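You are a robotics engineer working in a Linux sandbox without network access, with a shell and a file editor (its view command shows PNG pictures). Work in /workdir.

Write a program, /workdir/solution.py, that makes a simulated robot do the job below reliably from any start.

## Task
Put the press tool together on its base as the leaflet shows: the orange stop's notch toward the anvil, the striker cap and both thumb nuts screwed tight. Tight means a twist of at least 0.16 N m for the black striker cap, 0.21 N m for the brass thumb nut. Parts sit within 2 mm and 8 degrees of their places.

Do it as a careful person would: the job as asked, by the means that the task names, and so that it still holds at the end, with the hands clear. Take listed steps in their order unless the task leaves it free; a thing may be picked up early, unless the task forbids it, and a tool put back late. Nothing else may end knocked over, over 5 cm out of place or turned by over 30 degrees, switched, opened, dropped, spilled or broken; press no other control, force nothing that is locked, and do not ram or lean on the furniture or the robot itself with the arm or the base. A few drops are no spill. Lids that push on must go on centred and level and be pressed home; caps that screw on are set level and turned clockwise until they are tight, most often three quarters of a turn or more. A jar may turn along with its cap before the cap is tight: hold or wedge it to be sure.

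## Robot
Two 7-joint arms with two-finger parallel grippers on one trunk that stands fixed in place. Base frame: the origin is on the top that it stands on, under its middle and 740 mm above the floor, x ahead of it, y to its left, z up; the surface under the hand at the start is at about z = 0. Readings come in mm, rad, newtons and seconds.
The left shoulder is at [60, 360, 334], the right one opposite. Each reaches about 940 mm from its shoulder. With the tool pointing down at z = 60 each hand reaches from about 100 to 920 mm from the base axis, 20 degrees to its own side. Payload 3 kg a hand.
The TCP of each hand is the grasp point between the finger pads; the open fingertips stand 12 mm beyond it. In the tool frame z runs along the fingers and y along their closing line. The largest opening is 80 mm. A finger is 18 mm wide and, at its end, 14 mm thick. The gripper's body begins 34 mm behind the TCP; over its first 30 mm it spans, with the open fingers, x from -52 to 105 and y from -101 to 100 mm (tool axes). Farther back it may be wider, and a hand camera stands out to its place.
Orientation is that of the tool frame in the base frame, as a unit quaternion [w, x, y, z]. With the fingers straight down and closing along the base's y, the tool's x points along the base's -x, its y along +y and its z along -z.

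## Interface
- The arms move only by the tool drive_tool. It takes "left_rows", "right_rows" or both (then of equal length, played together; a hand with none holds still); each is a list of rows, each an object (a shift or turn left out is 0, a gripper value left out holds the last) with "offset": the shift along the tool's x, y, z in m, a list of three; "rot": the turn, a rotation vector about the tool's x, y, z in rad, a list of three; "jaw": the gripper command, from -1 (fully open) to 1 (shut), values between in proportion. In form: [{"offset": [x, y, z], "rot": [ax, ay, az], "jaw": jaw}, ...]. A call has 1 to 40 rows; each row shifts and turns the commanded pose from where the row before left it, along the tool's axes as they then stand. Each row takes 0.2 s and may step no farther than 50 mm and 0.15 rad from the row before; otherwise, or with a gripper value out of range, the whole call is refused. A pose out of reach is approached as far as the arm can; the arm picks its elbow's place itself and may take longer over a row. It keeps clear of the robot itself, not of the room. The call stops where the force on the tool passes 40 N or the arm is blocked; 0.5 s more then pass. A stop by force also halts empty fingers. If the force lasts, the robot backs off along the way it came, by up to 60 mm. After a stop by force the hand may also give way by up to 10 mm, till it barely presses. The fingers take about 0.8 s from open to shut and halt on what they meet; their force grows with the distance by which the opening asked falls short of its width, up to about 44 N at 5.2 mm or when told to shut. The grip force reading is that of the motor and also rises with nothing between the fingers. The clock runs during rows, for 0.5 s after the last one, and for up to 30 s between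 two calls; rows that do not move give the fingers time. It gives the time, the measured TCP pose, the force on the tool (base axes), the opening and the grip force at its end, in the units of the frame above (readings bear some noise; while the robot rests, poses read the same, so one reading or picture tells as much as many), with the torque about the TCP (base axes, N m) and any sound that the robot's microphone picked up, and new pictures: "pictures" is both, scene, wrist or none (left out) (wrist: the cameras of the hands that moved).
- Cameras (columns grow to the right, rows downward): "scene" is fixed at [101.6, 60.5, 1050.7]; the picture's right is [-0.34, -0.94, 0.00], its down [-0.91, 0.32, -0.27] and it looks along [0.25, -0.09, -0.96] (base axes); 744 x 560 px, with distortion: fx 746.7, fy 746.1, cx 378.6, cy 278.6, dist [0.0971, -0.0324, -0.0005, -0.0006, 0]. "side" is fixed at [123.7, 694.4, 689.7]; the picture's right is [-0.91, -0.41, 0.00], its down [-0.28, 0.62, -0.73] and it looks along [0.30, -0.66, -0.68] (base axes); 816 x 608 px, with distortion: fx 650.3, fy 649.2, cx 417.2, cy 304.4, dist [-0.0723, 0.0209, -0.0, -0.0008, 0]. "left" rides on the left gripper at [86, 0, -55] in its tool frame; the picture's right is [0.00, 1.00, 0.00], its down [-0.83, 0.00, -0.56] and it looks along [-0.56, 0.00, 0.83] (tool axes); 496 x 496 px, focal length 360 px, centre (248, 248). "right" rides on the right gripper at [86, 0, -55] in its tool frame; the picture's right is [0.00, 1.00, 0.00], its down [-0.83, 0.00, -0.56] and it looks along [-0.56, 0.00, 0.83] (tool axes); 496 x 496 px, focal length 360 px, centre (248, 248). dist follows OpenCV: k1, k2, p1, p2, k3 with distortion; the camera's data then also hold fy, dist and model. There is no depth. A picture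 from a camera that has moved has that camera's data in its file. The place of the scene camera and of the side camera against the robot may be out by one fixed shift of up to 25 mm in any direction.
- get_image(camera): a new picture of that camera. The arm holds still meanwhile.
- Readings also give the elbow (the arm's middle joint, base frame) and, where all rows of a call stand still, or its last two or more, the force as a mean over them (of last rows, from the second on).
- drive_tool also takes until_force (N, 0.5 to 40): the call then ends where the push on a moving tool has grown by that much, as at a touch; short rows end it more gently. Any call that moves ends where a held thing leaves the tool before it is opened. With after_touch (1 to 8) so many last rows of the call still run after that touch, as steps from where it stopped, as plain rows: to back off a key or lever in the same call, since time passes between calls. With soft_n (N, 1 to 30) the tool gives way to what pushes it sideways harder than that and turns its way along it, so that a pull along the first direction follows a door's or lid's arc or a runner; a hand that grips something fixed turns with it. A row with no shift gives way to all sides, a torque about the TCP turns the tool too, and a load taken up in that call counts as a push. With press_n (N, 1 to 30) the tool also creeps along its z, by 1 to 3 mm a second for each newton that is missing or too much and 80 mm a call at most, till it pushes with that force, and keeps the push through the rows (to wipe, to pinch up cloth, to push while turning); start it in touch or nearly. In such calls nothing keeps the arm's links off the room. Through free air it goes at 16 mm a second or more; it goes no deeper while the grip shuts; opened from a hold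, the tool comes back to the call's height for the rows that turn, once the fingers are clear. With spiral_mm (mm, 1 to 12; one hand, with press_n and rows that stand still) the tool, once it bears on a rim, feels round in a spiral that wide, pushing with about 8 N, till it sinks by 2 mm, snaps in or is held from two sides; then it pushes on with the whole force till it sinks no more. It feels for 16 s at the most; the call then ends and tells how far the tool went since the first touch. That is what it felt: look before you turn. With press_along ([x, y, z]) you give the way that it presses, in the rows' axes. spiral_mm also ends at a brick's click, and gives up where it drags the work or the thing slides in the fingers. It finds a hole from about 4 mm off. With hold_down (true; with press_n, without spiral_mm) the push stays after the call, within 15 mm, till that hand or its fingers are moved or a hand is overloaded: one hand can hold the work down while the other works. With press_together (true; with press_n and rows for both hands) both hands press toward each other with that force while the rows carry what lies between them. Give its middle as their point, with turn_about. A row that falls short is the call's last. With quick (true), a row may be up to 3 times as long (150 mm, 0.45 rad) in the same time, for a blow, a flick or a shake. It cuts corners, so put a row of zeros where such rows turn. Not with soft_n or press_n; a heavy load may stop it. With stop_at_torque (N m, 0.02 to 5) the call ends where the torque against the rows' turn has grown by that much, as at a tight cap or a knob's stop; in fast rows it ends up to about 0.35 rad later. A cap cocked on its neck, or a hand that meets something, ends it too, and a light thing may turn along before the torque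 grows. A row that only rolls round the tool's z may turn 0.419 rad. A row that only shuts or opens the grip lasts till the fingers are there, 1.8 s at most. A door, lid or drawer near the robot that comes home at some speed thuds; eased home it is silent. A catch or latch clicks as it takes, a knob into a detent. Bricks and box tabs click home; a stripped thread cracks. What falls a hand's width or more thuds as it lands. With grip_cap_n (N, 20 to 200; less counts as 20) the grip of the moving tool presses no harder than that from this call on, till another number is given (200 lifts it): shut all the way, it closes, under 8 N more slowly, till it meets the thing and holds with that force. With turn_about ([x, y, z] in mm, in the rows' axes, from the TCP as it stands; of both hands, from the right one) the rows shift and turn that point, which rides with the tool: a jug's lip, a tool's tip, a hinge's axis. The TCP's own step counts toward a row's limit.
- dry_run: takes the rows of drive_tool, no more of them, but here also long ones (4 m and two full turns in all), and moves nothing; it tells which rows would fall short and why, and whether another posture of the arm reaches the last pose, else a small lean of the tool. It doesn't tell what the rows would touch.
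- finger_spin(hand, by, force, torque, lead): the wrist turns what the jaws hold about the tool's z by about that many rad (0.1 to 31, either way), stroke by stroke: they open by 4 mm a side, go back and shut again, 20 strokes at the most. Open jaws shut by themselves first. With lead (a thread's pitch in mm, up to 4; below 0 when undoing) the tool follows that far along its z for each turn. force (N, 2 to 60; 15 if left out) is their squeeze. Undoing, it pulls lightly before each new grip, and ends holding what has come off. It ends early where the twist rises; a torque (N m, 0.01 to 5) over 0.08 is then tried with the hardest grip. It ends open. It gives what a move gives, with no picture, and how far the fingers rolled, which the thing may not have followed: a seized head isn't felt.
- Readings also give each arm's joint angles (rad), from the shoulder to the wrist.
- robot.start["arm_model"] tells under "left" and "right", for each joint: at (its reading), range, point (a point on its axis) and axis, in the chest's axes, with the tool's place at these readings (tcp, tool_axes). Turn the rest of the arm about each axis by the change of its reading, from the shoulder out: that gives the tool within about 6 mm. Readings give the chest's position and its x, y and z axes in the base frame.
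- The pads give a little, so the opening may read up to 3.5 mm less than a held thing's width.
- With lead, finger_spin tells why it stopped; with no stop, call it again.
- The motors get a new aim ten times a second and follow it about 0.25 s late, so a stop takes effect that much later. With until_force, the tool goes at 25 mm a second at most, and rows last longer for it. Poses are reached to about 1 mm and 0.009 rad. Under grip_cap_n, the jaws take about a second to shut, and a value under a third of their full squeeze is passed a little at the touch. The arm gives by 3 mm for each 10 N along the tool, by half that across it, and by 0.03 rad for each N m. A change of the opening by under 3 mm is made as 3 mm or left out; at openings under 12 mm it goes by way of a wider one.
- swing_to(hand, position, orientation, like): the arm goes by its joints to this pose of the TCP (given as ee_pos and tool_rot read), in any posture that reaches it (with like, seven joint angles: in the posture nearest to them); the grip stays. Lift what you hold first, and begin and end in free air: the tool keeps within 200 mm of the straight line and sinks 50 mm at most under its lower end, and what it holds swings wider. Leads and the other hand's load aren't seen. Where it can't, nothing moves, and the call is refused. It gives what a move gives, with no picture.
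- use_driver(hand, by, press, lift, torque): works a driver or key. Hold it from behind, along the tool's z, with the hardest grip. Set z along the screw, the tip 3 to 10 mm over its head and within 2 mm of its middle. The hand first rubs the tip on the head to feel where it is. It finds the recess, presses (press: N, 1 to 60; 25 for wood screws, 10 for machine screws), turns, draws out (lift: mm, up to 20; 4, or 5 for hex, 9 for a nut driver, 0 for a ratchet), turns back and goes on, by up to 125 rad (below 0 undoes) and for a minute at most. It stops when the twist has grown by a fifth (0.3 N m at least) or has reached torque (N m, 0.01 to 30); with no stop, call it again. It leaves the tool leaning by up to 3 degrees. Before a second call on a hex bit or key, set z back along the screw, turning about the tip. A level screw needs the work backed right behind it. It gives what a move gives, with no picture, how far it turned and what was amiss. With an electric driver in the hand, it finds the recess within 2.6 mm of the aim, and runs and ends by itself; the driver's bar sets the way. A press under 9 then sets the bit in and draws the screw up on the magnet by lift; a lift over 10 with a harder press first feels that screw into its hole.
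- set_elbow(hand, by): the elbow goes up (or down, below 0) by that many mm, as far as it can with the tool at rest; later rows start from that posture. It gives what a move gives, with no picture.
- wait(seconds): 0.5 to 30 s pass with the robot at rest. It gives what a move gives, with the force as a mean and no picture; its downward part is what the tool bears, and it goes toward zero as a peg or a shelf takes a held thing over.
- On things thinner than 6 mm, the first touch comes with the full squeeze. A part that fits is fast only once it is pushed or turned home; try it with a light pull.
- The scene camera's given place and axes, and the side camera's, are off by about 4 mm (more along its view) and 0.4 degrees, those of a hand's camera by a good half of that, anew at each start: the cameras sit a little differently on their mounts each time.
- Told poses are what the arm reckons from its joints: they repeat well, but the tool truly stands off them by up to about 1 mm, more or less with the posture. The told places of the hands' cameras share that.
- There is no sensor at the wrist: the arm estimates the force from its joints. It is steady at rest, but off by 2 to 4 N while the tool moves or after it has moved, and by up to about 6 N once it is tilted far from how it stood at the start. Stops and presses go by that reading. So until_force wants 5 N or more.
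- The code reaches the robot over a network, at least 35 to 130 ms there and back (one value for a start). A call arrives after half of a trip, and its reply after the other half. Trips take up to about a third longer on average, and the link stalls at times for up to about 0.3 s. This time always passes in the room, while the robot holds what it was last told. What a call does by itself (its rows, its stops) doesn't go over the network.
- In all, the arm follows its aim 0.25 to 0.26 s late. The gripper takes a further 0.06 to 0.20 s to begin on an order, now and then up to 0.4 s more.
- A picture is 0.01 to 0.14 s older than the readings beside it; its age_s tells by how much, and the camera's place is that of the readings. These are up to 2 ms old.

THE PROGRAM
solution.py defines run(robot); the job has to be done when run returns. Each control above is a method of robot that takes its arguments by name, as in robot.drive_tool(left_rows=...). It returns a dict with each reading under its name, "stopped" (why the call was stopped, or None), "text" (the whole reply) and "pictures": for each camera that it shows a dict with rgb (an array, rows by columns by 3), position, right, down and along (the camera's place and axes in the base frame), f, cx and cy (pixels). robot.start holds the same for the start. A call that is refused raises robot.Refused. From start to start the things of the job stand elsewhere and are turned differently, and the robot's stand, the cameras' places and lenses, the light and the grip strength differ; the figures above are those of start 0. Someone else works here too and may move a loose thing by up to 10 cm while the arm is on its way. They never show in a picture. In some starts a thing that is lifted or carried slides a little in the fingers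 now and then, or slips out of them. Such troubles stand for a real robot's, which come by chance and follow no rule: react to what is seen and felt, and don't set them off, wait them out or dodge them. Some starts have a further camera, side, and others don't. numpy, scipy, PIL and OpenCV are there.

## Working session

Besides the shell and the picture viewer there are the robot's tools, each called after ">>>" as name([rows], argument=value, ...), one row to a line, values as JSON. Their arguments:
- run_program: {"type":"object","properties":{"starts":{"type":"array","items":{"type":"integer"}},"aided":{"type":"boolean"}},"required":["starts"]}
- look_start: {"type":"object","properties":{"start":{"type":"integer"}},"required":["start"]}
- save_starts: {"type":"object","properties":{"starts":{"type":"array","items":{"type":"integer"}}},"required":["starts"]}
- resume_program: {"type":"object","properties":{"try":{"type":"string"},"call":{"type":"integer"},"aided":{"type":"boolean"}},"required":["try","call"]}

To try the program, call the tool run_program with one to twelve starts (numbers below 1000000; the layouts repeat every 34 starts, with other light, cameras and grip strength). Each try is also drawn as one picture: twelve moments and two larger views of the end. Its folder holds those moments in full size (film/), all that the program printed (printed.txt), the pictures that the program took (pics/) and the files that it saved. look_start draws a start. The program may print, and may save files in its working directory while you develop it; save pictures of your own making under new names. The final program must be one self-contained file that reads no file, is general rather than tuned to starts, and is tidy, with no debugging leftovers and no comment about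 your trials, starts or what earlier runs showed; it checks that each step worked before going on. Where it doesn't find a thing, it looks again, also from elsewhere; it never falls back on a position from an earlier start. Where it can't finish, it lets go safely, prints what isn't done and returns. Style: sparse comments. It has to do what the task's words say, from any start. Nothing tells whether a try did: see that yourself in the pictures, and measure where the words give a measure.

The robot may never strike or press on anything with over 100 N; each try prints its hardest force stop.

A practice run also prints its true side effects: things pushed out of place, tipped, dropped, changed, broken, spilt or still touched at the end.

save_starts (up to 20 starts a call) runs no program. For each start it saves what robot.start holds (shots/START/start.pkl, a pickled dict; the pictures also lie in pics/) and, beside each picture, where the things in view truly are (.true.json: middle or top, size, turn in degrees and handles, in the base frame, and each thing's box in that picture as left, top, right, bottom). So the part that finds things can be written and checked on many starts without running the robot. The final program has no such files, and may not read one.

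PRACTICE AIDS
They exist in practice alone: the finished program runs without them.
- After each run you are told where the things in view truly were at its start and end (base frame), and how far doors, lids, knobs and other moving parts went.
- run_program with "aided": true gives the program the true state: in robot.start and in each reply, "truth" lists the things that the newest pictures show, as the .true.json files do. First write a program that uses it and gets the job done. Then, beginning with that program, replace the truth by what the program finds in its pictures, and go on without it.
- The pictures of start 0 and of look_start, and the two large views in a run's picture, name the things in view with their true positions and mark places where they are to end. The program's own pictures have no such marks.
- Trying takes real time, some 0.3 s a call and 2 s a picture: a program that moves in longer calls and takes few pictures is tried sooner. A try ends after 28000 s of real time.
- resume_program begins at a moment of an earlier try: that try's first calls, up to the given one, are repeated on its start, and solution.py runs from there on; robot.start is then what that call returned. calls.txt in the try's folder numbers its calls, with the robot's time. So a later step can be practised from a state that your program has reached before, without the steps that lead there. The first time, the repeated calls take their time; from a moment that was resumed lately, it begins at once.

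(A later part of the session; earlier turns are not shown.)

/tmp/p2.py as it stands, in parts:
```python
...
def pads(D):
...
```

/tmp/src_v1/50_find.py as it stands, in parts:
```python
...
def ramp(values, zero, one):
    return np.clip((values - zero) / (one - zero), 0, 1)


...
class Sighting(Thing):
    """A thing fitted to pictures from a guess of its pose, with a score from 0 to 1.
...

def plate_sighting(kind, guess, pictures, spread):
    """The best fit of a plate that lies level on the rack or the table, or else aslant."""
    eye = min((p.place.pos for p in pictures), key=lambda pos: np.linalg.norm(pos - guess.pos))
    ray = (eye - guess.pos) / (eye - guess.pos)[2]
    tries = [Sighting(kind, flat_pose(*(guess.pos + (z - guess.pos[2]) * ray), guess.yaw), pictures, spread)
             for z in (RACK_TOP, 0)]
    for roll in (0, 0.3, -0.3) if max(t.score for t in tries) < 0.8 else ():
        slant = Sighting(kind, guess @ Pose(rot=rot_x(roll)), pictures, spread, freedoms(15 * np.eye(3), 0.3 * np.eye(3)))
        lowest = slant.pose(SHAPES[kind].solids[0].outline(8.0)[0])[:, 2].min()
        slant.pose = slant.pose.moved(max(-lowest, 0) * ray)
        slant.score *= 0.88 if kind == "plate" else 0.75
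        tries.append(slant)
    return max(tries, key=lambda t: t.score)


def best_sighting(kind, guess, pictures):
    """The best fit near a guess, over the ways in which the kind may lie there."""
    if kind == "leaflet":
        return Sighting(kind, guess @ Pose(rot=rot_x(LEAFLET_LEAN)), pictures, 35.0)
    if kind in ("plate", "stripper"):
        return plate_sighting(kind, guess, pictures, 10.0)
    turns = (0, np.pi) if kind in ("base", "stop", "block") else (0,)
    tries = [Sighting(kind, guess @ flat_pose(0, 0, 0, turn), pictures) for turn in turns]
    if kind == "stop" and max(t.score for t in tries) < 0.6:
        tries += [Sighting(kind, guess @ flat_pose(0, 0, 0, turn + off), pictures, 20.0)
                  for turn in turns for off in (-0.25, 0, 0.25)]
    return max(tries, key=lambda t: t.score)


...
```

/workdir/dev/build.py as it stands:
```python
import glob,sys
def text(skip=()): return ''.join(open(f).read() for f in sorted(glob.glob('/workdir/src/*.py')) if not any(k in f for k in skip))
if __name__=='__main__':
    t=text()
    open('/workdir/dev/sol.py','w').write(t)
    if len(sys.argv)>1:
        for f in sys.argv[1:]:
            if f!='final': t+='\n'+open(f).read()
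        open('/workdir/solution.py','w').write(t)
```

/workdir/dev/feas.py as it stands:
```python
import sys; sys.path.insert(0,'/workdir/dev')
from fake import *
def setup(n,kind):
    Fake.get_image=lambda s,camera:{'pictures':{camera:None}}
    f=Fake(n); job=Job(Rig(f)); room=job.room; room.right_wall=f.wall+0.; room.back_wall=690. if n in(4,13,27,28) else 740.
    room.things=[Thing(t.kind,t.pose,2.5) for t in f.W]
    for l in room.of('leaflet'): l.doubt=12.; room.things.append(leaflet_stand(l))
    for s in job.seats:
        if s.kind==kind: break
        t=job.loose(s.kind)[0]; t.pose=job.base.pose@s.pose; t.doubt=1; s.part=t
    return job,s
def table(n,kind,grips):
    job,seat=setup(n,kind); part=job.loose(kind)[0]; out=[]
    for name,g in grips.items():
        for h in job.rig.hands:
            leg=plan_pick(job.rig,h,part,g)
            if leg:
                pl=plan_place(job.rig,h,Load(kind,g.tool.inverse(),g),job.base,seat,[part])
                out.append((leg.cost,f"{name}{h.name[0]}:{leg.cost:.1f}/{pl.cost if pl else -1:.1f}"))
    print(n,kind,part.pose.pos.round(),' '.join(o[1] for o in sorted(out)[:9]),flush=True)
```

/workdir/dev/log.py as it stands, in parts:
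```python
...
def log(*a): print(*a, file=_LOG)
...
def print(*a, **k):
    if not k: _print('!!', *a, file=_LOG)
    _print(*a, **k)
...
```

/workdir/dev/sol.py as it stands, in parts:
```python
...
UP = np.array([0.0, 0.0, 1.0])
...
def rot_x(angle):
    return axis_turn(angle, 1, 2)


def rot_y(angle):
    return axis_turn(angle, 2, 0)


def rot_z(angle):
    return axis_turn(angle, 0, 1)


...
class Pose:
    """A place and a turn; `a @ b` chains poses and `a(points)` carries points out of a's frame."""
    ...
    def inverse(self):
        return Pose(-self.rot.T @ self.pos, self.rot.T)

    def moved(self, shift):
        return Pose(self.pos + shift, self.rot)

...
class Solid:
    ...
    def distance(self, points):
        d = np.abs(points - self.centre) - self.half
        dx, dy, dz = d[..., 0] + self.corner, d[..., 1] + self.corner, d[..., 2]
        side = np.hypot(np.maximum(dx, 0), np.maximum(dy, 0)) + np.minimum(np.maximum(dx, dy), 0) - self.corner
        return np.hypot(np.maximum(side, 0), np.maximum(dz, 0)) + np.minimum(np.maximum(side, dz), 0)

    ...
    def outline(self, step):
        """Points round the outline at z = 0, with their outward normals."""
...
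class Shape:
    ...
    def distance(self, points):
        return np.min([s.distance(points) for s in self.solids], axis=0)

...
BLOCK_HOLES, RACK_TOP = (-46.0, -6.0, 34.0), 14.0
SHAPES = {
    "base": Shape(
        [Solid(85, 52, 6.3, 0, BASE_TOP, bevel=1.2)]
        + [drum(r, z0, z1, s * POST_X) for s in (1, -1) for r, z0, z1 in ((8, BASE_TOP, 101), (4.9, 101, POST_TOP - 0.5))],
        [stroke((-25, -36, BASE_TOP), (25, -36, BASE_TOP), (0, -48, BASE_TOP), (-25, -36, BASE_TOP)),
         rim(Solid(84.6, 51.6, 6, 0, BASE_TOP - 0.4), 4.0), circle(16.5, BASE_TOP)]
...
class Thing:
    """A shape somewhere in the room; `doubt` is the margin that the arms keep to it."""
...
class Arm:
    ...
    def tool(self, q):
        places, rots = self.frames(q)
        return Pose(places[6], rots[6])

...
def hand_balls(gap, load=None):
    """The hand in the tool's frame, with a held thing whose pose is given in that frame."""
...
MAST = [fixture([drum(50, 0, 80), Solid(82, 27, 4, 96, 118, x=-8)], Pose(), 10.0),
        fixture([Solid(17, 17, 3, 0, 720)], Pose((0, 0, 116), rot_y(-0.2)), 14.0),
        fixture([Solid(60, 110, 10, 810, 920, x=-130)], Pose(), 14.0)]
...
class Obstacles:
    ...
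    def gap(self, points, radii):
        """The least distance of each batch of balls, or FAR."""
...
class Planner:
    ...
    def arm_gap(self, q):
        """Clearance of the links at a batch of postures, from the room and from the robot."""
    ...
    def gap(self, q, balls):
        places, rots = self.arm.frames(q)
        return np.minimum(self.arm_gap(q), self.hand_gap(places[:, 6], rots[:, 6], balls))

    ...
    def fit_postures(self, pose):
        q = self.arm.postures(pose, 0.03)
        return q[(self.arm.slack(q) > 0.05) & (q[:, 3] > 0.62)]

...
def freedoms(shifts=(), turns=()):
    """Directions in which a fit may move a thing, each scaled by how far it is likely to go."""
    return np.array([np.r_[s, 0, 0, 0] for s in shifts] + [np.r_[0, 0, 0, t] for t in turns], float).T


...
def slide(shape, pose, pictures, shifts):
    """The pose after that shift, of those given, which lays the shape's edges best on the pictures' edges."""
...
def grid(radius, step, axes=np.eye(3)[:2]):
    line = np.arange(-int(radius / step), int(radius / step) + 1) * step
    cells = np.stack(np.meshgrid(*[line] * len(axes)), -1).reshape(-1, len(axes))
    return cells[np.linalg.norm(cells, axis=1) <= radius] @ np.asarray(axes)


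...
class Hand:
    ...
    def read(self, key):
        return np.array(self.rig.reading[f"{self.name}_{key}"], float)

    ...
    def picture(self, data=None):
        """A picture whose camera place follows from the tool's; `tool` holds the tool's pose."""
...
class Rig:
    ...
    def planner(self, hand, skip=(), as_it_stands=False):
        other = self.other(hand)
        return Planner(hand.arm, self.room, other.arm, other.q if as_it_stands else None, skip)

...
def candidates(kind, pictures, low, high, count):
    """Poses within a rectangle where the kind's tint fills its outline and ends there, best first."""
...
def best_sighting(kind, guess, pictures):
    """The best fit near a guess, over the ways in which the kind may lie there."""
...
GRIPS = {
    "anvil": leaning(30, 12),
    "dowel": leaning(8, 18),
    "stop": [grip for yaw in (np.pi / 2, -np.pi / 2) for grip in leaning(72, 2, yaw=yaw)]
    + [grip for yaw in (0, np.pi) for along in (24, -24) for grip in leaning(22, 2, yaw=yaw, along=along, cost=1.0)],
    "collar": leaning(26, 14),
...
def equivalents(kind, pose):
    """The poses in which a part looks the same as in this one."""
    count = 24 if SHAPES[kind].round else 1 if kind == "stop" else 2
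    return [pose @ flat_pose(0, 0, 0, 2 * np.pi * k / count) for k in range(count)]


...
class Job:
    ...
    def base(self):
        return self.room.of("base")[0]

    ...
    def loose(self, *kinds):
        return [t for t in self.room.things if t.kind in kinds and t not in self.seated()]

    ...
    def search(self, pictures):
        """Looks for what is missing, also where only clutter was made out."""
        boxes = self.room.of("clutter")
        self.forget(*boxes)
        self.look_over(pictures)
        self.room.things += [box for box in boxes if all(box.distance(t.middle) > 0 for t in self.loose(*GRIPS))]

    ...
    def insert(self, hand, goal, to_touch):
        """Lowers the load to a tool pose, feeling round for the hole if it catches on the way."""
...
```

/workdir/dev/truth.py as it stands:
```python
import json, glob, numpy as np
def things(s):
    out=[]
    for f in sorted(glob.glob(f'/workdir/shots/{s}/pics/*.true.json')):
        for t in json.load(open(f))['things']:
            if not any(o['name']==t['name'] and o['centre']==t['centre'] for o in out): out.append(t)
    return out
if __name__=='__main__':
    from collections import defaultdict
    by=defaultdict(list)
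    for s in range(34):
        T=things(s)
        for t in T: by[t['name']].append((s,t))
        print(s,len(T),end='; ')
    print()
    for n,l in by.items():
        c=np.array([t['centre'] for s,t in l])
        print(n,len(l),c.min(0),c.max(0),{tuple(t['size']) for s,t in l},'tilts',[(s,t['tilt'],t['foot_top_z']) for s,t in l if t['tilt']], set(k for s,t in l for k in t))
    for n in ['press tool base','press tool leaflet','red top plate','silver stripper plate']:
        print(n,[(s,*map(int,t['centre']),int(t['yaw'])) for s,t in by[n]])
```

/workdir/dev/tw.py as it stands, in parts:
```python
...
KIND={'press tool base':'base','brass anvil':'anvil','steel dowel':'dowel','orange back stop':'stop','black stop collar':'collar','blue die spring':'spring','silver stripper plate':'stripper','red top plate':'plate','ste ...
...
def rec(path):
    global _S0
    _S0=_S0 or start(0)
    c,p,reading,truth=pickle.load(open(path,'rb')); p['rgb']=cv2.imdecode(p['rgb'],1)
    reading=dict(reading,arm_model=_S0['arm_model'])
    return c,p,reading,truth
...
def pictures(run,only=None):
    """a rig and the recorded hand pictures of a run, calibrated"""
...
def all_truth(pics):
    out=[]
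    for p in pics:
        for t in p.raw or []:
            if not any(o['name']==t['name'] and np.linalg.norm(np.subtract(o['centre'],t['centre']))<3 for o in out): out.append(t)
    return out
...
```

```bash
cd /workdir; cat > /tmp/t3.py <<'E'
import sys; sys.path.insert(0,'/workdir/dev')
from feas import *
for n,xy in ((2,(133,-456)),(21,(143,-448))):
    job,seat=setup(n,'nut'); part=min(job.loose('nut'),key=lambda t:np.linalg.norm(t.pose.pos[:2]-xy)); h=job.rig.hands[1]; P=job.rig.planner(h,[part])
    print(n,[(t.kind,t.pose.pos.round()) for t in job.room.things if t.distance(part.middle)<100])
    for g in GRIPS['nut']:
        best=[]
        for pose in equivalents('nut',part.pose):
            r=[]
            for dz in (0,14,28):
                T=(pose@g.tool).moved(dz*UP); q=P.fit_postures(T); B=hand_balls(41)
                r+= [P.mount.gap(T(B[:,:3])[None],B[:,3])[0],P.obstacles.gap(T(B[:,:3])[None],B[:,3])[0], P.arm_gap(q).max() if len(q) else -99]
            best.append((min(r),np.round(r)))
        print('  ',round(np.arcsin(g.tool.rot[2,0]),2),*max(best,key=lambda b:b[0]))
E
OMP_NUM_THREADS=1 python3 /tmp/t3.py; grep -v "^  #" /tmp/dry/b31/log.txt | head -20 | cut -c1-330;  grep -v "^  #" /tmp/dry/b32/log.txt | tail -22 | cut -c1-200
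```

```text
2 [('nut', array([ 133., -456.,    0.])), ('nut', array([ 220., -446.,    0.]))]
   0.0 -99 [-81.  40. -99. -81.  40. -99. -80.  40. -99.]
   0.35 -26.470596662796126 [-26.  31.   9. -26.  34.  12. -26.  40.  17.]
   -0.3 -14.800219309170203 [-15.  27.  14. -15.  35.  17. -15.  40.  22.]
   0.6 -23.00989879459503 [-23.  32.  34. -22.  35.  34. -15.  40.  36.]
   -0.45 -5.643841887855615 [-6. 25. 32. -6. 34. 33. -6. 40. 37.]
   0.85 -12.32583072367784 [-12.  32.  31. -12.  35.  40. -12.  40.  34.]
   -0.56 -5.32679258963897 [-5. 28. 38. -5. 34. 38. -5. 39. 40.]
   0.95 -1.5962044527015813 [-2.  7. 20.  3. 21. 34.  9. 35. 40.]
21 [('nut', array([ 143., -448.,    0.]))]
   0.0 -99 [-82.  40. -99. -82.  40. -99. -80.  40. -99.]
   0.35 -27.758120105126338 [-28.  40.   9. -28.  40.  11. -28.  40.  16.]
   -0.3 -14.307748669926383 [-14.  40.   8. -14.  40.  11. -14.  40.  16.]
   0.6 -19.41773733405938 [-19.  40.  16. -19.  40.  22. -17.  40.  25.]
   -0.45 -5.270319274295488 [-5. 16. 33. -5. 23. 34. -5. 34. 37.]
   0.85 -12.48115939647279 [-12.  40.  31. -12.  40.  40. -12.  40.  37.]
   -0.56 -6.018378944898473 [-6. 40. 37. -6. 40. 38. -6. 40. 40.]
   0.95 -1.2378868797081886 [-1. 40. 20.  3. 40. 34.  8. 40. 40.]
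< direct_pick -> [leg(left 0.7 gap 52) grip(30 2.3 askew 0.0) leg(left 5.7 gap 38)] 3.2s
> pick <anvil [ 217. -122.    0.]> leg(left 0.7 gap 52) grip(30 2.3 askew 0.0) leg(left 5.7 gap 38)
> deliver left seat:anvil
< NO ROUTE [-0.82, 0.86, -0.39, 1.56, -0.01, 1.57, -0.4] [-0.83, 0.06, -0.26, 2.98, -2.64, 0.75, -0.05] [[235.0, -140.0, 75.0], [169.0, 65.0, 69.0]] arm [40.  21.3] hand [40.   4.8] 4.0s
!! the left arm finds no clear way; trying again
> deliver left seat:anvil
< NO ROUTE [-0.8, 0.78, -0.41, 1.58, -0.03, 1.63, -0.41] [-0.83, 0.06, -0.26, 2.98, -2.64, 0.75, -0.05] [[235.0, -139.0, 120.0], [169.0, 65.0, 69.0]] arm [40.  21.3] hand [40.   4.8] 4.1s
!! the left arm finds no clear way; trying again
> deliver left seat:anvil
> put_down left
< direct_pick -> [leg(left 0.5 gap 52) grip(30 2.3 askew 0.0) leg(left 5.8 gap 38)] 3.9s
< direct_pick -> [leg(left 0.5 gap 52) grip(30 2.3 askew 0.0) leg(left 5.8 gap 38)] 3.9s
> pick <anvil [ 200. -110.    0.]> leg(left 0.5 gap 52) grip(30 2.3 askew 0.0) leg(left 5.8 gap 38)
> deliver left seat:anvil
< NO ROUTE [-0.78, 0.82, -0.44, 1.66, -0.01, 1.51, -0.43] [-0.83, 0.06, -0.26, 2.98, -2.64, 0.75, -0.05] [[218.0, -127.0, 75.0], [169.0, 65.0, 69.0]] arm [40.  21.3] hand [40.   4.8] 4.9s
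!! the left arm finds no clear way; trying again
> deliver left seat:anvil
< NO ROUTE [-0.76, 0.73, -0.46, 1.68, -0.03, 1.58, -0.44] [-0.83, 0.06, -0.26, 2.98, -2.64, 0.75, -0.05] [[218.0, -127.0, 120.0], [169.0, 65.0, 69.0]] arm [40.  21.3] hand [40.   4.8] 4.2s
!! the left arm finds no clear way; trying again
> deliver left seat:anvil
< direct_pick -> [leg(right 0.4 gap 80.0) grip(72 1.5 askew 0.0) leg(right 2.6 gap 80)] 1.0s
> pick <stop [425. 340.   0.]> leg(right 0.4 gap 80.0) grip(72 1.5 askew 0.0) leg(right 2.6 gap 80)
> deliver right seat:stop
> put_down right
< direct_pick -> [leg(right 0.4 gap 80.0) grip(72 1.5 askew 0.0) leg(right 2.6 gap 80)] 0.9s
< direct_pick -> [leg(right 0.4 gap 80.0) grip(72 1.5 askew 0.0) leg(right 2.6 gap 80)] 1.0s
> pick <stop [425. 340.   0.]> leg(right 0.4 gap 80.0) grip(72 1.5 askew 0.0) leg(right 2.6 gap 80)
> deliver right seat:stop
> put_down right
< direct_pick -> [leg(right 0.4 gap 80.0) grip(72 1.5 askew 0.0) leg(right 2.6 gap 80)] 0.8s
< direct_pick -> [leg(right 0.4 gap 80.0) grip(72 1.5 askew 0.0) leg(right 2.6 gap 80)] 0.6s
> pick <stop [425. 340.   0.]> leg(right 0.4 gap 80.0) grip(72 1.5 askew 0.0) leg(right 2.6 gap 80)
> deliver right seat:stop
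> put_down right
< direct_pick -> [leg(right 0.4 gap 80.0) grip(72 1.5 askew 0.0) leg(right 2.6 gap 80)] 0.6s
< direct_pick -> [leg(right 0.4 gap 80.0) grip(72 1.5 askew 0.0) leg(right 2.6 gap 80)] 0.6s
> pick <stop [425. 340.   0.]> leg(right 0.4 gap 80.0) grip(72 1.5 askew 0.0) leg(right 2.6 gap 80)
!! the stop is not in the fingers; trying again
!! Giving up: search
> finish
!! Not done: stop, collar, collar, stripper, spring, spring, plate, punch, cap, nut, nut
cpu 101.013203255
```

```bash
cd /workdir; cat > /tmp/t3.py <<'E'
import sys; sys.path.insert(0,'/workdir/dev')
from feas import *
def scan(job,h,poses,B,skip=()):
    P=job.rig.planner(h,skip); out=[]
    for T in poses:
        q=P.fit_postures(T); p=T(B[:,:3]); t=min([t for t in job.room.things+MAST if t not in skip],key=lambda t:(t.distance(p)-B[:,3]).min())
        out.append('%.0f/%.0f%s/%.0f'%(P.mount.gap(p[None],B[:,3])[0],P.obstacles.gap(p[None],B[:,3])[0],t.kind[:2],P.arm_gap(q).max() if len(q) else -99))
    print(' '.join(out))
if __name__=='__main__':
    job,seat=setup(2,'nut'); part=min(job.loose('nut'),key=lambda t:np.linalg.norm(t.pose.pos[:2]-(133,-456))); h=job.rig.hands[1]; print(h.arm.shoulder,h.arm.low,h.arm.high)
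    scan(job,h,[p@GRIPS['nut'][6].tool for p in equivalents('nut',part.pose)],hand_balls(41),[part])
    job,seat=setup(31,'anvil'); print(job.base.pose.pos,job.base.pose.yaw)
    for h in job.rig.hands: scan(job,h,[p@GRIPS['anvil'][0].tool for p in equivalents('anvil',job.base.pose@seat.pose)],hand_balls(38))
    job,seat=setup(15,'cap'); print(job.base.pose.pos,job.base.pose.yaw)
    for h in job.rig.hands: scan(job,h,[p@GRIPS['cap'][0].tool for p in equivalents('cap',job.base.pose@seat.pose)],hand_balls(46))
E
OMP_NUM_THREADS=1 python3 /tmp/t3.py
```

```text
[  60.  -360.2  333.9] [-2.86 -1.73 -2.86  0.1  -2.86 -0.58 -3.65] [2.86 1.73 2.86 3.04 2.86 3.12 2.08]
-84/26nu/-21 -91/23nu/-38 -84/23nu/-57 -70/26nu/-99 -77/31nu/-99 -83/33nu/-99 -78/37nu/-99 -66/40nu/-99 -78/40nu/-99 -89/40nu/-44 -87/40nu/-26 -81/40nu/-9 -64/38nu/6 -39/33nu/19 -14/32nu/30 -5/28nu/38 -2/23nu/40 1/23nu/40 -1/25nu/34 -3/18nu/7 -10/0nu/-3 -31/-3nu/5 -56/-2nu/10 -78/14nu/-4
[169.  65.   0.] -3.12413936106985
40/-11ba/24 40/-4ba/24 40/-0ba/24 40/-0ba/24 40/-2ba/24 40/-16ba/24 40/-23ba/24 40/-16ba/24 40/-7fi/24 40/-0ba/24 40/-0ba/24 40/-4ba/24 40/-11ba/24 40/-17fi/24 40/-17fi/24 40/-2fi/24 40/-2ba/24 40/-16ba/24 40/-23ba/24 40/-16ba/24 40/-7fi/24 40/-0ba/24 40/-0ba/24 40/-4ba/24
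40/-11ba/24 40/-4ba/24 40/-0ba/24 40/-0ba/24 40/-2ba/24 40/-16ba/24 40/-23ba/24 40/-16ba/24 40/-7fi/24 40/-0ba/24 40/-0ba/24 40/-4ba/24 40/-11ba/24 40/-17fi/24 40/-17fi/24 40/-2fi/24 40/-2ba/24 40/-16ba/24 40/-23ba/24 40/-16ba/24 40/-7fi/24 40/-0ba/24 40/-0ba/24 40/-4ba/24
[ 315. -438.    0.] -1.5707963267948966
40/5pl/-99 40/5pl/-99 40/5pl/-99 40/5pl/-99 40/5pl/-99 40/5pl/-99 40/5pl/-99 40/5pl/-99 40/5pl/-99 40/5pl/-99 40/5pl/-99 40/5pl/-99 40/5pl/-99 40/5pl/-99 40/5pl/-99 40/5pl/-99 40/5pl/-99 40/5pl/-99 40/5pl/-99 40/5pl/-99 40/5pl/-99 40/5pl/-99 40/5pl/-99 40/5pl/-99
40/5pl/40 40/5pl/40 40/5pl/40 40/5pl/40 40/5pl/40 40/5pl/40 40/5pl/40 40/5pl/40 40/5pl/40 40/5pl/40 40/5pl/40 40/5pl/40 40/5pl/40 40/5pl/40 40/5pl/40 40/5pl/40 40/5pl/40 40/5pl/40 40/5pl/40 40/5pl/40 40/5pl/40 40/5pl/40 40/5pl/40 40/5pl/40
```

```bash
cd /workdir; grep -v "^  #" runs/012_start0/log.txt | head -22 | cut -c1-200; grep -n "stripper" runs/012_start0/log.txt | cut -c1-420 | head -14; grep -h "find_load" runs/012_*/log.txt | sed 's/< find_load -> None//' | cut -c1-110 | sort | awk '{printf "%s %s %s | ", $1, $(NF-9), $(NF-8)} END {print ""}' | cut -c1-2500
```

```text
< inventory  missing {'leaflet': 1} -590.0 740.0 18.4s
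     <leaflet [515.3  10.    0. ] tilt 62 s0.75 sh0.75 n221 t0.97 c0.38 >
     <base [383.3  38.9  60.8] tilt 0 s0.63 sh0.63 n1226 t0.94 c0.09 err [-1.7 -1.1 -0.2] true tilt 0>
     <plate [347.6 288.9  10. ] tilt 0 s0.53 sh0.53 n679 t0.91 c0.30 err [  1.6  -2.1 -14. ] true tilt 17>
     <stripper [225.8 274.9  18. ] tilt 0 s0.62 sh0.62 n412 t0.89 c0.16 err [-0.2  1.9  0. ] true tilt 0>
     <block [ 283.1 -197.4   10. ] tilt 0 s0.80 sh0.80 n510 t0.96 c0.01 >
     <rack [281.5 273.3   7. ] tilt 0 s0.54 sh0.56 n387 t0.59 c0.16 err [0.5 1.3 0. ] true tilt 0>
     <stop [384.1 174.6   6. ] tilt 0 s0.62 sh0.62 n411 t0.78 c0.02 err [0.1 1.6 0. ] true tilt 0>
     <nut [ 605.5 -283.8    8. ] tilt 0 s0.85 sh0.85 n192 t0.93 c0.00 err [-0.5  1.2  0. ] true tilt 0>
     <anvil [235.8 135.1  11. ] tilt 0 s0.75 sh0.75 n208 t0.93 c0.00 err [0.8 1.1 0. ] true tilt 0>
     <nut [ 301.5 -325.4    8. ] tilt 0 s0.70 sh0.70 n216 t0.95 c0.00 err [-0.5 -0.4  0. ] true tilt 0>
     <cap [ 429.8 -151.6   16. ] tilt 0 s0.77 sh0.77 n307 t0.86 c0.00 err [-1.2 -0.6  0. ] true tilt 0>
     <collar [ 102.6 -113.2   13. ] tilt 0 s0.72 sh0.72 n258 t0.81 c0.00 err [-0.4 -0.2  0. ] true tilt 0>
     <collar [382.7 -76.3  13. ] tilt 0 s0.68 sh0.68 n234 t0.80 c0.00 err [ 0.7 -0.3  0. ] true tilt 0>
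     <spring [471.9 -67.2  16. ] tilt 0 s0.86 sh0.86 n172 t0.97 c0.06 err [-1.1 -0.2  0. ] true tilt 0>
     <spring [231.1  39.9  16. ] tilt 0 s0.67 sh0.67 n197 t0.97 c0.00 err [0.1 0.9 0. ] true tilt 0>
     <punch [ 409.1 -375.6   33.5] tilt 0 s0.81 sh0.81 n364 t0.89 c0.00 err [ 0.1  0.4 -0.5] true tilt 0>
     <dowel [ 282.2 -191.1   23. ] tilt 0 s0.63 sh0.74 n125 t0.71 c0.40 err [ 0.2 -0.1  0. ] true tilt 0>
     <dowel [ 277.  -151.3   23. ] tilt 0 s0.42 sh0.54 n127 t0.66 c0.39 err [ 1.  -0.3  0. ] true tilt 0>
< clutter [([607.0, 622.0], [77.0, 28.0]), ([322.0, 509.0], [62.0, 70.0])]
< direct_pick -> [leg(right 0.9 gap 52) grip(30 2.3 askew 0.0) leg(right 2.0 gap 38)] 20.5s
> pick <anvil [235.8 135.1  11. ] tilt 0 s0.75 sh0.75 n208 t0.93 c0.00 err [0.8 1.1 0. ] true tilt 0> leg(right 0.9 gap 52) grip(30 2.3 askew 0.0) leg(right 2.0 gap 38)
26:     <stripper [225.8 274.9  18. ] tilt 0 s0.62 sh0.62 n412 t0.89 c0.16 err [-0.2  1.9  0. ] true tilt 0>
239:> pick <stripper [225.8 274.9  18. ] tilt 0 s0.62 sh0.62 n412 t0.89 c0.16 err [-0.2  1.9  0. ] true tilt 0> leg(left 3.2 gap 58) grip(36 1.6 askew 0.0) leg(left 1.4 gap 44)
244:< find_part -> True <stripper [226. 275.  18.] tilt 0 s0.84 sh0.84 n204 t0.83 c0.16 err [-0.  2.  0.] true tilt 0> <stripper [223.  299.7   4. ] tilt 0 s0.38 sh0.38 n145 t0.85 c0.45 err [ -3.   26.7 -14. ] true tilt 0> 0.2s
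248:< find_part -> True <stripper [225.5 274.7  18. ] tilt 0 s0.84 sh0.84 n204 t0.85 c0.20 err [-0.5  0.7  0. ] true tilt 0> 0.1s
250:!! the fingers did not get round the stripper: stopped in row 1 (left hand): the force on the tool changed by as much as was asked; the commanded pose now lies on the row's line, as far along as the tool got; trying again
253:> pick <stripper [225.5 274.7  18. ] tilt 0 s0.62 sh0.62 n412 t0.89 c0.16 err [-0.5  0.7  0. ] true tilt 0> leg(left 2.8 gap 58) grip(36 1.6 askew 0.0) leg(left 1.8 gap 44)
257:< find_part -> True <stripper [225.7 274.2  18. ] tilt 0 s0.85 sh0.85 n204 t0.84 c0.17 err [-0.3  0.2  0. ] true tilt 0> <stripper [222.6 299.3   4. ] tilt 0 s0.38 sh0.38 n146 t0.84 c0.45 err [ -3.4  25.3 -14. ] true tilt 0> 0.2s
261:< find_part -> True <stripper [226.3 276.6  18. ] tilt 0 s0.67 sh0.67 n204 t0.78 c0.18 err [-0.7  0.6  0. ] true tilt 0> 0.1s
266:> deliver left seat:stripper
272:< find_load -> None <stripper [400.8 -63.4 144.6] tilt 1 s0.14 sh0.24 n185 t0.54 c0.36 err [20.8  3.6 -0.4] true tilt 0> 0.1s
283:!! the stripper did not go in; trying again
284:> deliver left seat:stripper
287:< find_load -> None <stripper [400.6 -63.6 142.3] tilt 1 s0.06 sh0.10 n185 t0.55 c0.32 err [ 17.6   2.4 -18.7] true tilt 35> 0.1s
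297:!! the stripper did not go in; trying again
<anvil t0.97 c0.40 | <anvil t1.00 c0.40 | <anvil t0.98 c0.40 | <anvil t0.84 c0.44 | <anvil c0.30 err | <anvil c0.40 err | <cap t0.99 c0.55 | <cap t0.99 c0.54 | <collar c0.17 err | <collar t0.93 c0.27 | <collar t1.00 c0.04 | <collar t0.99 c0.10 | <collar t0.99 c0.08 | <collar t0.66 c0.33 | <collar c0.39 err | <collar t0.99 c0.36 | <collar t0.98 c0.07 | <collar t0.99 c0.24 | <dowel t0.54 c0.27 | <dowel c0.19 err | <dowel c0.27 err | <dowel t0.81 c0.32 | <dowel t0.70 c0.24 | <dowel c0.24 err | <dowel t0.57 c0.37 | <dowel t0.57 c0.35 | <dowel t0.78 c0.30 | <dowel t0.76 c0.24 | <dowel t0.78 c0.23 | <dowel c0.24 err | <nut c0.21 err | <nut t0.69 c0.18 | <nut c0.20 err | <plate t0.94 c0.28 | <plate c0.34 err | <punch t0.91 c0.43 | <punch t0.93 c0.50 | <spring t0.90 c0.10 | <spring t0.81 c0.21 | <spring err [ | <spring t0.92 c0.22 | <stop err [ | <stop t0.96 c0.23 | <stop t0.79 c0.32 | <stop t0.96 c0.27 | <stop err [ | <stripper t0.71 c0.30 | <stripper c0.32 err | <stripper t0.54 c0.36 | <stripper t0.85 c0.29 | <stripper t0.86 c0.59 | 
```

```bash
cd /workdir; cat > dev/tplate.py <<'E'
import sys,time; sys.path.insert(0,'/workdir/dev')
from tw import *
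import sol
cv2.setNumThreads(1)
for run in sys.argv[1:]:
    L=open(f'/workdir/runs/{run}/log.txt').read().split('< inventory')[0]
    import re; ns=[int(x) for x in re.findall(r'#(\d+) pic',L)]
    rig,pics=pictures(run,ns); T=all_truth(pics); out=[]
    for kind,name in (('plate','red top plate'),('stripper','silver stripper plate')):
        t=[t for t in T if t['name']==name]
        if not t: continue
        t=t[0]; c=np.array(t['centre']); t0=time.time()
        g=candidates(kind,pics,c[:2]-40,c[:2]+40,1)[0]
        s=best_sighting(kind,g,pics)
        out.append(f"{kind} true z{c[2]:.0f} tilt {t.get('tilt')} | err {(s.middle-c).round(1)} tilt {np.degrees(s.pose.tilt):.0f} s{s.score:.2f} {time.time()-t0:.1f}s")
    print(run,'   '.join(out),flush=True)
E
OMP_NUM_THREADS=1 python3 dev/tplate.py $(ls runs | grep -E "^01[12]_")
```

```text
011_start34 plate true z24 tilt 17 | err [-0.9 -0.9 -1. ] tilt 19 s0.47 0.9s   stripper true z18 tilt 0 | err [-10.4   1.8 -14. ] tilt 0 s0.60 0.6s
011_start35 plate true z20 tilt 7 | err [-0.3 -0.4 -0. ] tilt 7 s0.75 0.4s   stripper true z18 tilt 0 | err [1.2 1.8 0. ] tilt 0 s0.59 0.4s
011_start36 plate true z18 tilt 6 | err [0.6 0.9 0.7] tilt 7 s0.60 0.7s   stripper true z18 tilt 0 | err [-0.5  0.3  0. ] tilt 0 s0.61 0.5s
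011_start37 plate true z20 tilt 7 | err [  8.3   1.9 -10. ] tilt 0 s0.71 0.4s   stripper true z18 tilt 0 | err [ 0.6 -0.3  0. ] tilt 0 s0.81 0.2s
011_start38 plate true z10 tilt 0 | err [ 0.5 -0.6  0. ] tilt 0 s0.74 0.6s   stripper true z18 tilt 0 | err [-0.4 -0.2  0. ] tilt 0 s0.60 0.4s
011_start39 plate true z10 tilt 0 | err [0.7 1.1 0. ] tilt 0 s0.79 0.5s   stripper true z18 tilt 0 | err [-0.5  0.1  0. ] tilt 0 s0.68 0.5s
011_start40 plate true z19 tilt 24 | err [-0.  -0.8  1.8] tilt 25 s0.64 0.7s   stripper true z18 tilt 0 | err [-1.9 -0.2  0. ] tilt 0 s0.55 0.5s
011_start41 plate true z24 tilt 0 | err [-0.5  1.7 -7. ] tilt 16 s0.49 0.6s   stripper true z18 tilt 0 | err [ -9.4   0.6 -14. ] tilt 0 s0.61 0.5s
011_start42 plate true z23 tilt 12 | err [ 0.8  0.6 -0.4] tilt 11 s0.71 0.6s   stripper true z18 tilt 0 | err [0.4 0.2 0. ] tilt 0 s0.77 0.7s
011_start43 plate true z24 tilt 0 | err [0.4 0.1 0. ] tilt 0 s0.56 0.5s   stripper true z18 tilt 0 | err [-0.5  0.2  0. ] tilt 0 s0.63 0.5s
011_start44 plate true z10 tilt 0 | err [1.7 0.7 0.8] tilt 2 s0.75 0.6s   stripper true z18 tilt 0 | err [2.1 2.7 0. ] tilt 0 s0.67 0.5s
011_start45 plate true z23 tilt 9 | err [0.4 0.1 0.3] tilt 10 s0.71 0.6s   stripper true z18 tilt 0 | err [ 0.2 -0.8  0. ] tilt 0 s0.82 0.3s
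012_start0 plate true z24 tilt 17 | err [  1.2  -2.  -14. ] tilt 0 s0.54 0.6s   stripper true z18 tilt 0 | err [0.3 2.1 0. ] tilt 0 s0.63 0.5s
012_start1 plate true z20 tilt 7 | err [0.4 0.7 1.4] tilt 8 s0.66 0.4s   stripper true z18 tilt 0 | err [0.3 0.4 0. ] tilt 0 s0.67 0.6s
012_start3 plate true z20 tilt 7 | err [-1.3  0.4  1. ] tilt 8 s0.68 0.4s   stripper true z18 tilt 0 | err [-0.4  0.9  0. ] tilt 0 s0.72 0.5s
012_start4 plate true z10 tilt 0 | err [ 1.3 -0.6  0. ] tilt 0 s0.75 0.6s   stripper true z18 tilt 0 | err [0.  0.1 0. ] tilt 0 s0.57 0.4s
012_start8 plate true z23 tilt 12 | err [-1.7  1.2  2.9] tilt 12 s0.65 0.7s   stripper true z18 tilt 0 | err [ 0.6 -0.4  0. ] tilt 0 s0.73 0.7s
012_start9 plate true z24 tilt 0 | err [ 1.1 -0.5  0. ] tilt 0 s0.66 0.6s   stripper true z18 tilt 0 | err [0.5 0.3 0. ] tilt 0 s0.67 0.5s
```

```bash
cd /workdir; python3 - <<'E'
p='src/50_find.py'; s=open(p).read()
a=s.index('def plate_sighting'); b=s.index('def best_sighting')
s=s[:a]+'''def plate_sighting(kind, guess, pictures, spread):
    """The best fit of a plate that lies level on the rack or the table, or else aslant with an edge on the table."""
    slab = SHAPES[kind].solids[0]
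    top, foot = guess(slab.z1 * UP), slab.outline(8.0)[0]
    sight = min((p.place.pos - top for p in pictures), key=np.linalg.norm)

    def laid(rot, z):
        pose = Pose(top - rot @ (slab.z1 * UP), rot)
        return pose.moved((z - pose(foot)[:, 2].min()) * sight / sight[2])

    tries = [Sighting(kind, laid(rot_z(guess.yaw), z), pictures, spread) for z in (RACK_TOP, 0)]
    for roll, pitch in itertools.product((-0.3, 0, 0.3), (-0.13, 0, 0.13)) if max(t.score for t in tries) < 0.8 else ():
        start = laid(rot_z(guess.yaw) @ rot_y(pitch) @ rot_x(roll), 0 if roll or pitch else 6)
        slant = Sighting(kind, start, pictures, spread, freedoms(15 * np.eye(3), 0.3 * np.eye(3)))
        lowest = slant.pose(foot)[:, 2].min()
        slant.pose = slant.pose.moved(max(-lowest, 0) * sight / sight[2])
        slant.score *= (0.9 if kind == "plate" else 0.8) * (0.8 + 0.2 * ramp(abs(lowest), 8, 3))
        tries.append(slant)
    return max(tries, key=lambda t: t.score)


'''+s[b:]
open(p,'w').write(s)
E
python3 dev/build.py; OMP_NUM_THREADS=1 python3 dev/tplate.py $(ls runs | grep -E "^01[12]_")
```

```text
011_start34 plate true z24 tilt 17 | err [-0.9 -0.9 -1. ] tilt 19 s0.48 1.2s   stripper true z18 tilt 0 | err [-10.4   1.8 -14. ] tilt 0 s0.60 0.8s
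011_start35 plate true z20 tilt 7 | err [-0.4 -0.5 -0. ] tilt 7 s0.76 0.7s   stripper true z18 tilt 0 | err [1.2 1.8 0. ] tilt 0 s0.59 0.9s
011_start36 plate true z18 tilt 6 | err [0.6 1.  0.8] tilt 7 s0.62 1.2s   stripper true z18 tilt 0 | err [-0.5  0.3  0. ] tilt 0 s0.61 1.0s
011_start37 plate true z20 tilt 7 | err [  8.3   1.9 -10. ] tilt 0 s0.71 0.7s   stripper true z18 tilt 0 | err [ 0.6 -0.3  0. ] tilt 0 s0.81 0.2s
011_start38 plate true z10 tilt 0 | err [ 0.5 -0.6  0. ] tilt 0 s0.74 1.3s   stripper true z18 tilt 0 | err [-0.4 -0.2  0. ] tilt 0 s0.60 0.9s
011_start39 plate true z10 tilt 0 | err [0.7 1.1 0. ] tilt 0 s0.79 1.0s   stripper true z18 tilt 0 | err [-0.5  0.1  0. ] tilt 0 s0.68 1.0s
011_start40 plate true z19 tilt 24 | err [-0.  -0.8  1.8] tilt 25 s0.66 1.1s   stripper true z18 tilt 0 | err [-1.9 -0.2  0. ] tilt 0 s0.55 1.0s
011_start41 plate true z24 tilt 0 | err [-0.5  1.7 -7.1] tilt 14 s0.50 1.3s   stripper true z18 tilt 0 | err [ -9.4   0.6 -14. ] tilt 0 s0.61 1.0s
011_start42 plate true z23 tilt 12 | err [ 0.8  0.6 -0.4] tilt 10 s0.73 1.2s   stripper true z18 tilt 0 | err [0.4 0.2 0. ] tilt 0 s0.77 1.3s
011_start43 plate true z24 tilt 0 | err [0.4 0.1 0. ] tilt 0 s0.55 1.4s   stripper true z18 tilt 0 | err [-0.5  0.2  0. ] tilt 0 s0.63 1.2s
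011_start44 plate true z10 tilt 0 | err [-1.2 -0.7  0. ] tilt 0 s0.67 1.1s   stripper true z18 tilt 0 | err [2.1 2.7 0. ] tilt 0 s0.67 1.0s
011_start45 plate true z23 tilt 9 | err [0.4 0.1 0.2] tilt 10 s0.72 1.3s   stripper true z18 tilt 0 | err [ 0.2 -0.8  0. ] tilt 0 s0.82 0.2s
012_start0 plate true z24 tilt 17 | err [  1.2  -2.  -14. ] tilt 0 s0.54 1.3s   stripper true z18 tilt 0 | err [0.3 2.1 0. ] tilt 0 s0.63 1.0s
012_start1 plate true z20 tilt 7 | err [  5.    2.4 -10. ] tilt 0 s0.64 0.7s   stripper true z18 tilt 0 | err [0.3 0.4 0. ] tilt 0 s0.67 0.9s
012_start3 plate true z20 tilt 7 | err [-1.3  0.3  0.9] tilt 8 s0.70 0.7s   stripper true z18 tilt 0 | err [-0.4  0.9  0. ] tilt 0 s0.72 0.9s
012_start4 plate true z10 tilt 0 | err [ 1.3 -0.6  0. ] tilt 0 s0.75 1.4s   stripper true z18 tilt 0 | err [0.  0.1 0. ] tilt 0 s0.57 1.0s
012_start8 plate true z23 tilt 12 | err [-1.6  1.2  2.7] tilt 12 s0.67 1.1s   stripper true z18 tilt 0 | err [ 0.6 -0.4  0. ] tilt 0 s0.73 1.1s
012_start9 plate true z24 tilt 0 | err [ 1.1 -0.5  0. ] tilt 0 s0.66 1.2s   stripper true z18 tilt 0 | err [0.5 0.3 0. ] tilt 0 s0.67 1.2s
```

```bash
cd /workdir; grep -h "height_over_seat" runs/012_*/log.txt | python3 -c "
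import sys,re,collections
D=collections.defaultdict(list)
for l in sys.stdin:
    m=re.search(r'-> (\S+) <(\w+)',l); sh=re.findall(r'sh([\d.]+) n(\d+) t([\d.]+)',l); D[m[2]].append(m[1]+'('+' '.join(a[1:]+'/'+b+'/'+c[1:] for a,b,c in sh[:1])+sh[1][0][1:].join(' ,')+')')
for k,v in D.items(): print(k,*v)
"; grep -h "find_load" runs/012_*/log.txt | python3 -c "
import sys,re,collections
D=collections.defaultdict(list)
for l in sys.stdin:
    m=re.search(r'<(\w+) .*tilt (\d+) s\S+ sh([\d.]+) n(\d+).*?(err \[.*\])?( true|>)',l); e=re.search(r'err (\[.*?\])',l); D[m[1]].append(f\"{m[3][1:]}/{m[4]} t{m[2]} {re.sub(' +',' ',e[1]) if e else ''}\")
for k,v in D.items(): print(k,' | '.join(v))
"; grep -h "find_base" runs/012_*/log.txt | grep -o "sh[0-9.]*" | sort | tr '\n' ' '
```

```text
anvil -1.06(.66/73/.90 .66,) -1.41(.63/73/.00 .63,) -0.46(.83/64/.89 .83,) -1.96(.74/73/.98 .73,) 2.54(.54/76/.95 .53,) 0.03(.86/64/.89 .86,)
dowel -1.51(.43/52/.00 .43,) -1.66(.62/50/.97 .63,) -1.04(.62/54/.91 .63,) -0.85(.65/54/.99 .65,) -1.12(.64/54/.00 .57,) -0.84(.69/54/.00 .69,) 0.82(.58/56/.94 .58,) -0.55(.61/54/.00 .61,) -0.38(.56/54/.00 .56,) -1.52(.55/54/.97 .55,) -1.08(.63/52/.99 .63,)
stop -0.76(.99/71/.98 .99,) -0.34(.00/69/.96 .00,) -0.33(.00/65/.97 .00,) -0.42(.00/70/.96 .00,) -0.92(.76/70/.96 .76,)
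collar -1.24(.52/54/.98 .66,) 0.59(.93/40/.96 .89,) 0.99(.79/34/.96 .82,) -0.16(.78/35/.97 .88,) -0.69(.85/36/.97 .85,) -1.87(.92/25/.00 .93,) 0.26(.84/32/.98 .93,) 0.14(.48/33/.98 .60,) 0.33(.89/37/.96 .97,) -1.05(.79/33/.97 .89,)
stripper 0.23(.90/170/.86 .89,) -0.20(.82/163/.91 .83,) 0.84(.92/172/.93 .92,)
spring -1.78(.96/23/.94 .96,) 1.36(.84/45/.91 .84,) -0.45(.00/25/.96 .00,) -0.80(.00/25/.98 .00,)
plate -0.56(.79/236/.98 .80,) 0.23(.81/204/.97 .81,)
punch 1.02(.73/59/.00 .73,) -0.13(.60/60/.98 .60,)
cap 3.56(.66/100/.83 .67,) -0.89(.69/88/.72 .69,) 3.93(.70/100/.84 .71,) -1.26(.63/76/.77 .64,)
nut 8.18(.89/74/.86 .90,) -0.48(.81/55/.75 .81,) 8.84(.85/74/.83 .85,) -0.30(.89/57/.75 .90,) 8.78(.77/81/.79 .77,) -0.35(.98/54/.76 .98,)
anvil .57/68 t0 [ 0.5 -0.1 -0.6] | .64/72 t1 [-0. 0.1 -0.4] | .85/77 t1 [-0.7 0.5 -0.6] | .71/72 t0 [-0.1 -0.5 -0.9] | .61/72 t0 [-0.5 -0.1 -0.7] | .94/76 t0 [ 1.2 0.9 -0.3]
dowel .71/30 t0 [-0. -0. -0.1] | .66/30 t0 [-0.6 1.1 1. ] | .76/38 t2 [-0.4 0.1 0.2] | .75/38 t2 [ 0.1 0.1 -0.4] | .58/36 t1 [-2.2 0.4 0.8] | .75/36 t1 [-1. -0.3 -0.1] | .88/32 t1 [ 0.1 -0.4 0.3] | .76/30 t1 [-0.4 -0.1 0.2] | .74/38 t0 [-0.4 0.1 0.2] | .15/38 t0 [ 0.1 0.4 28.7] | .83/36 t1 [-0.3 0. -0.2] | .83/36 t1 [-0.1 0.1 -0.2]
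stop .84/115 t1 [-0.2 0.5 -0.5] | .80/115 t1 [ 0.2 -0.4 -0. ] | .88/115 t1 [-1. 1.2 0.4] | .89/115 t1 [-0.6 -0.3 -0.2] | .90/115 t0 [ 0.1 -0.1 0. ]
collar .85/64 t1 [ 0. -0.5 -0.1] | .77/62 t0 [-0.4 -0.4 -0.3] | .98/65 t0 [ 0.4 0.3 -0.2] | .91/72 t0 [-0.6 0.4 -0.3] | .95/66 t1 [-1.1 1. -0.5] | .95/62 t0 [-0.7 0.9 0.1] | .79/65 t0 [-0.8 -0.5 -0.5] | .88/64 t1 [-0.3 -0.4 0.1] | .94/64 t0 [-0.4 0. -0.3] | .80/64 t0 [0.3 0.7 0.1]
stripper .24/185 t1 [20.8 3.6 -0.4] | .10/185 t1 [ 17.6 2.4 -18.7] | .80/135 t1 [-0. -0.3 -0.2] | .87/165 t0 [-0.4 0.7 0.4] | .72/157 t0 [1. 1.2 0.2]
spring .62/66 t0 [-0.9 0. -0.1] | .53/66 t1 [-1. 2.1 -1.3] | .65/66 t2 [-0.4 0.2 0.1] | .58/68 t1 [ 0.2 0.5 -0. ]
plate .63/192 t0 [-0.3 -0.7 -0.7] | .85/186 t0 [ 0.2 -0.5 0.7]
punch .70/104 t1 [-0.7 0.1 -0.3] | .58/118 t1 [-0.9 0.4 -0.2]
cap .54/79 t1 [-0.5 0.6 -0.5] | .60/77 t1 [0.3 0.1 0.1]
nut .50/52 t0 [ 0.9 -1.4 0.1] | .79/56 t1 [ 1. 0.9 -0.1] | .62/68 t0 [0.7 0.2 1.1]
sh0.64 sh0.68 sh0.68 sh0.69 sh0.71 sh0.74 sh0.74 sh0.75 sh0.77 sh0.77 sh0.77 sh0.78 sh0.79 sh0.79 sh0.79 sh0.79 sh0.80 sh0.80 sh0.81 sh0.81 sh0.81 sh0.82 sh0.82 sh0.83 sh0.83 sh0.83 sh0.83 sh0.83 sh0.83 sh0.83 sh0.84 sh0.84 sh0.84 sh0.84 sh0.84 sh0.85 sh0.85 sh0.86 sh0.86 sh0.86 sh0.86 sh0.86 sh0.87 sh0.87 sh0.87 sh0.87 sh0.87 sh0.87 sh0.88 sh0.88 sh0.88 sh0.88 sh0.88 sh0.88 sh0.88 sh0.88 sh0.88 sh0.88 sh0.89 sh0.89 sh0.89 sh0.89 sh0.89 sh0.89 sh0.89 sh0.90 sh0.90 sh0.90 sh0.90 sh0.90 sh0.90 sh0.91 sh0.91 sh0.91 sh0.91 sh0.91 sh0.91 sh0.91 sh0.91 sh0.92 sh0.92 sh0.92 sh0.92 sh0.92 sh0.92 sh0.92 sh0.93 sh0.93 sh0.93 sh0.93 sh0.93 sh0.93 sh0.93 sh0.94 sh0.94 sh0.94 sh0.94 sh0.94 sh0.95 sh0.95 sh0.95 sh0.96 sh0.96 sh0.96 sh0.96 sh0.97 sh0.97 sh0.98 sh1.00 
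```

```bash
cd /workdir; python3 - <<'E'
p='src/50_find.py'; s=open(p).read()
s=s.replace('''def best_sighting(kind, guess, pictures):''','''def held_sighting(load, picture):
    """The best fit of a part in the fingers, which can only have slid or pivoted between the pads."""
    across, closing, along = picture.tool.rot.T
    pivot = load.pose.inverse().pos

    def fitted(guess, give):
        return Sighting(load.kind, guess, [picture], 0.0, freedoms([give * across, 4 * along], [0.05 * closing]), pivot=pivot)

    seen = fitted(picture.tool @ load.pose, 0.7)
    if seen.fit.share < 0.85:
        shifts = grid(11, 0.5, [across * (1 if load.shape.round else 3), along])
        guesses = (slide(load.shape, picture.tool @ Pose(rot=rot_y(turn)) @ load.pose, [picture], shifts)
                   for turn in np.arange(-5, 6) * 0.14)
        moved = max((fitted(guess, 2.0) for guess in guesses), key=lambda t: t.fit.share * ramp(t.tinted, 0, 0.5))
        if moved.fit.share > seen.fit.share + 0.15:
            return moved
    return seen


def best_sighting(kind, guess, pictures):''')
open(p,'w').write(s)
E
python3 dev/build.py; cat > dev/tload.py <<'E'
import sys,time,re; sys.path.insert(0,'/workdir/dev')
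from tw import *
cv2.setNumThreads(1)
def loads(runs):
    for run in runs:
        L=open(f'/workdir/runs/{run}/log.txt').read(); ns=[int(x) for x in re.findall(r'#(\d+) pic \w+\n< find_load',L)]
        rig,pics=pictures(run,[int(x) for x in re.findall(r'#(\d+) pic',L)][:6]+ns)
        for p in pics:
            n=int(p.name.split('/')[1][:4])
            if n in ns:
                st=rec(glob.glob(f'/workdir/runs/{run}/rec/{n:04d}*')[0])[2]['state']['loads'][p.hand.name]
                yield p,Thing(st[0],Pose(st[1],st[2]))
if __name__=='__main__':
  rng=np.random.default_rng(0); D=collections.defaultdict(list)
  for p,load in loads(sys.argv[1:]):
    T=[np.array(t['centre']) for t in p.raw if KIND.get(t['name'])==load.kind]
    if not T: continue
    c=min(T,key=lambda c:np.linalg.norm(c-p.tool.pos)); o=[]
    for k in range(3):
        P=Pose((rng.uniform(-1,1)*(6 if load.shape.round else 20),0,rng.uniform(-5,5)),rot_y(rng.uniform(-.3,.3)*(k==2)))@load.pose if k else load.pose
        s=held_sighting(Thing(load.kind,P),p); e=(s.middle-c)@p.tool.rot
        o.append('%.0f,%.0f,%.0f°(%.0f)'%(e[0],e[2],np.degrees(s.pose.tilt),100*s.fit.share))
    D[load.kind].append(' '.join(o))
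  for k,v in D.items(): print(k,' | '.join(v))
E
time OMP_NUM_THREADS=1 python3 dev/tload.py $(ls runs | grep -E "^012_")
```

```text
Traceback (most recent call last):
  File "/workdir/dev/tload.py", line 21, in <module>
    s=held_sighting(Thing(load.kind,P),p); e=(s.middle-c)@p.tool.rot
  File "/workdir/dev/sol.py", line 1264, in held_sighting
    moved = max((fitted(guess, 2.0) for guess in guesses), key=lambda t: t.fit.share * ramp(t.tinted, 0, 0.5))
  File "/workdir/dev/sol.py", line 1264, in <genexpr>
    moved = max((fitted(guess, 2.0) for guess in guesses), key=lambda t: t.fit.share * ramp(t.tinted, 0, 0.5))
                 ~~~~~~^^^^^^^^^^^^
  File "/workdir/dev/sol.py", line 1257, in fitted
    return Sighting(load.kind, guess, [picture], 0.0, freedoms([give * across, 4 * along], [0.05 * closing]), pivot=pivot)
  File "/workdir/dev/sol.py", line 1225, in __init__
    self.cover = self.fit.count / len(shape.edges(self.pose.inverse()(pictures[0].place.pos))[0])
                 ~~~~~~~~~~~~~~~^~~~~~~~~~~~~~~~~~~~~~~~~~~~~~~~~~~~~~~~~~~~~~~~~~~~~~~~~~~~~~~~~
ZeroDivisionError: division by zero

real	0m25.740s
user	0m23.553s
sys	0m2.178s
```

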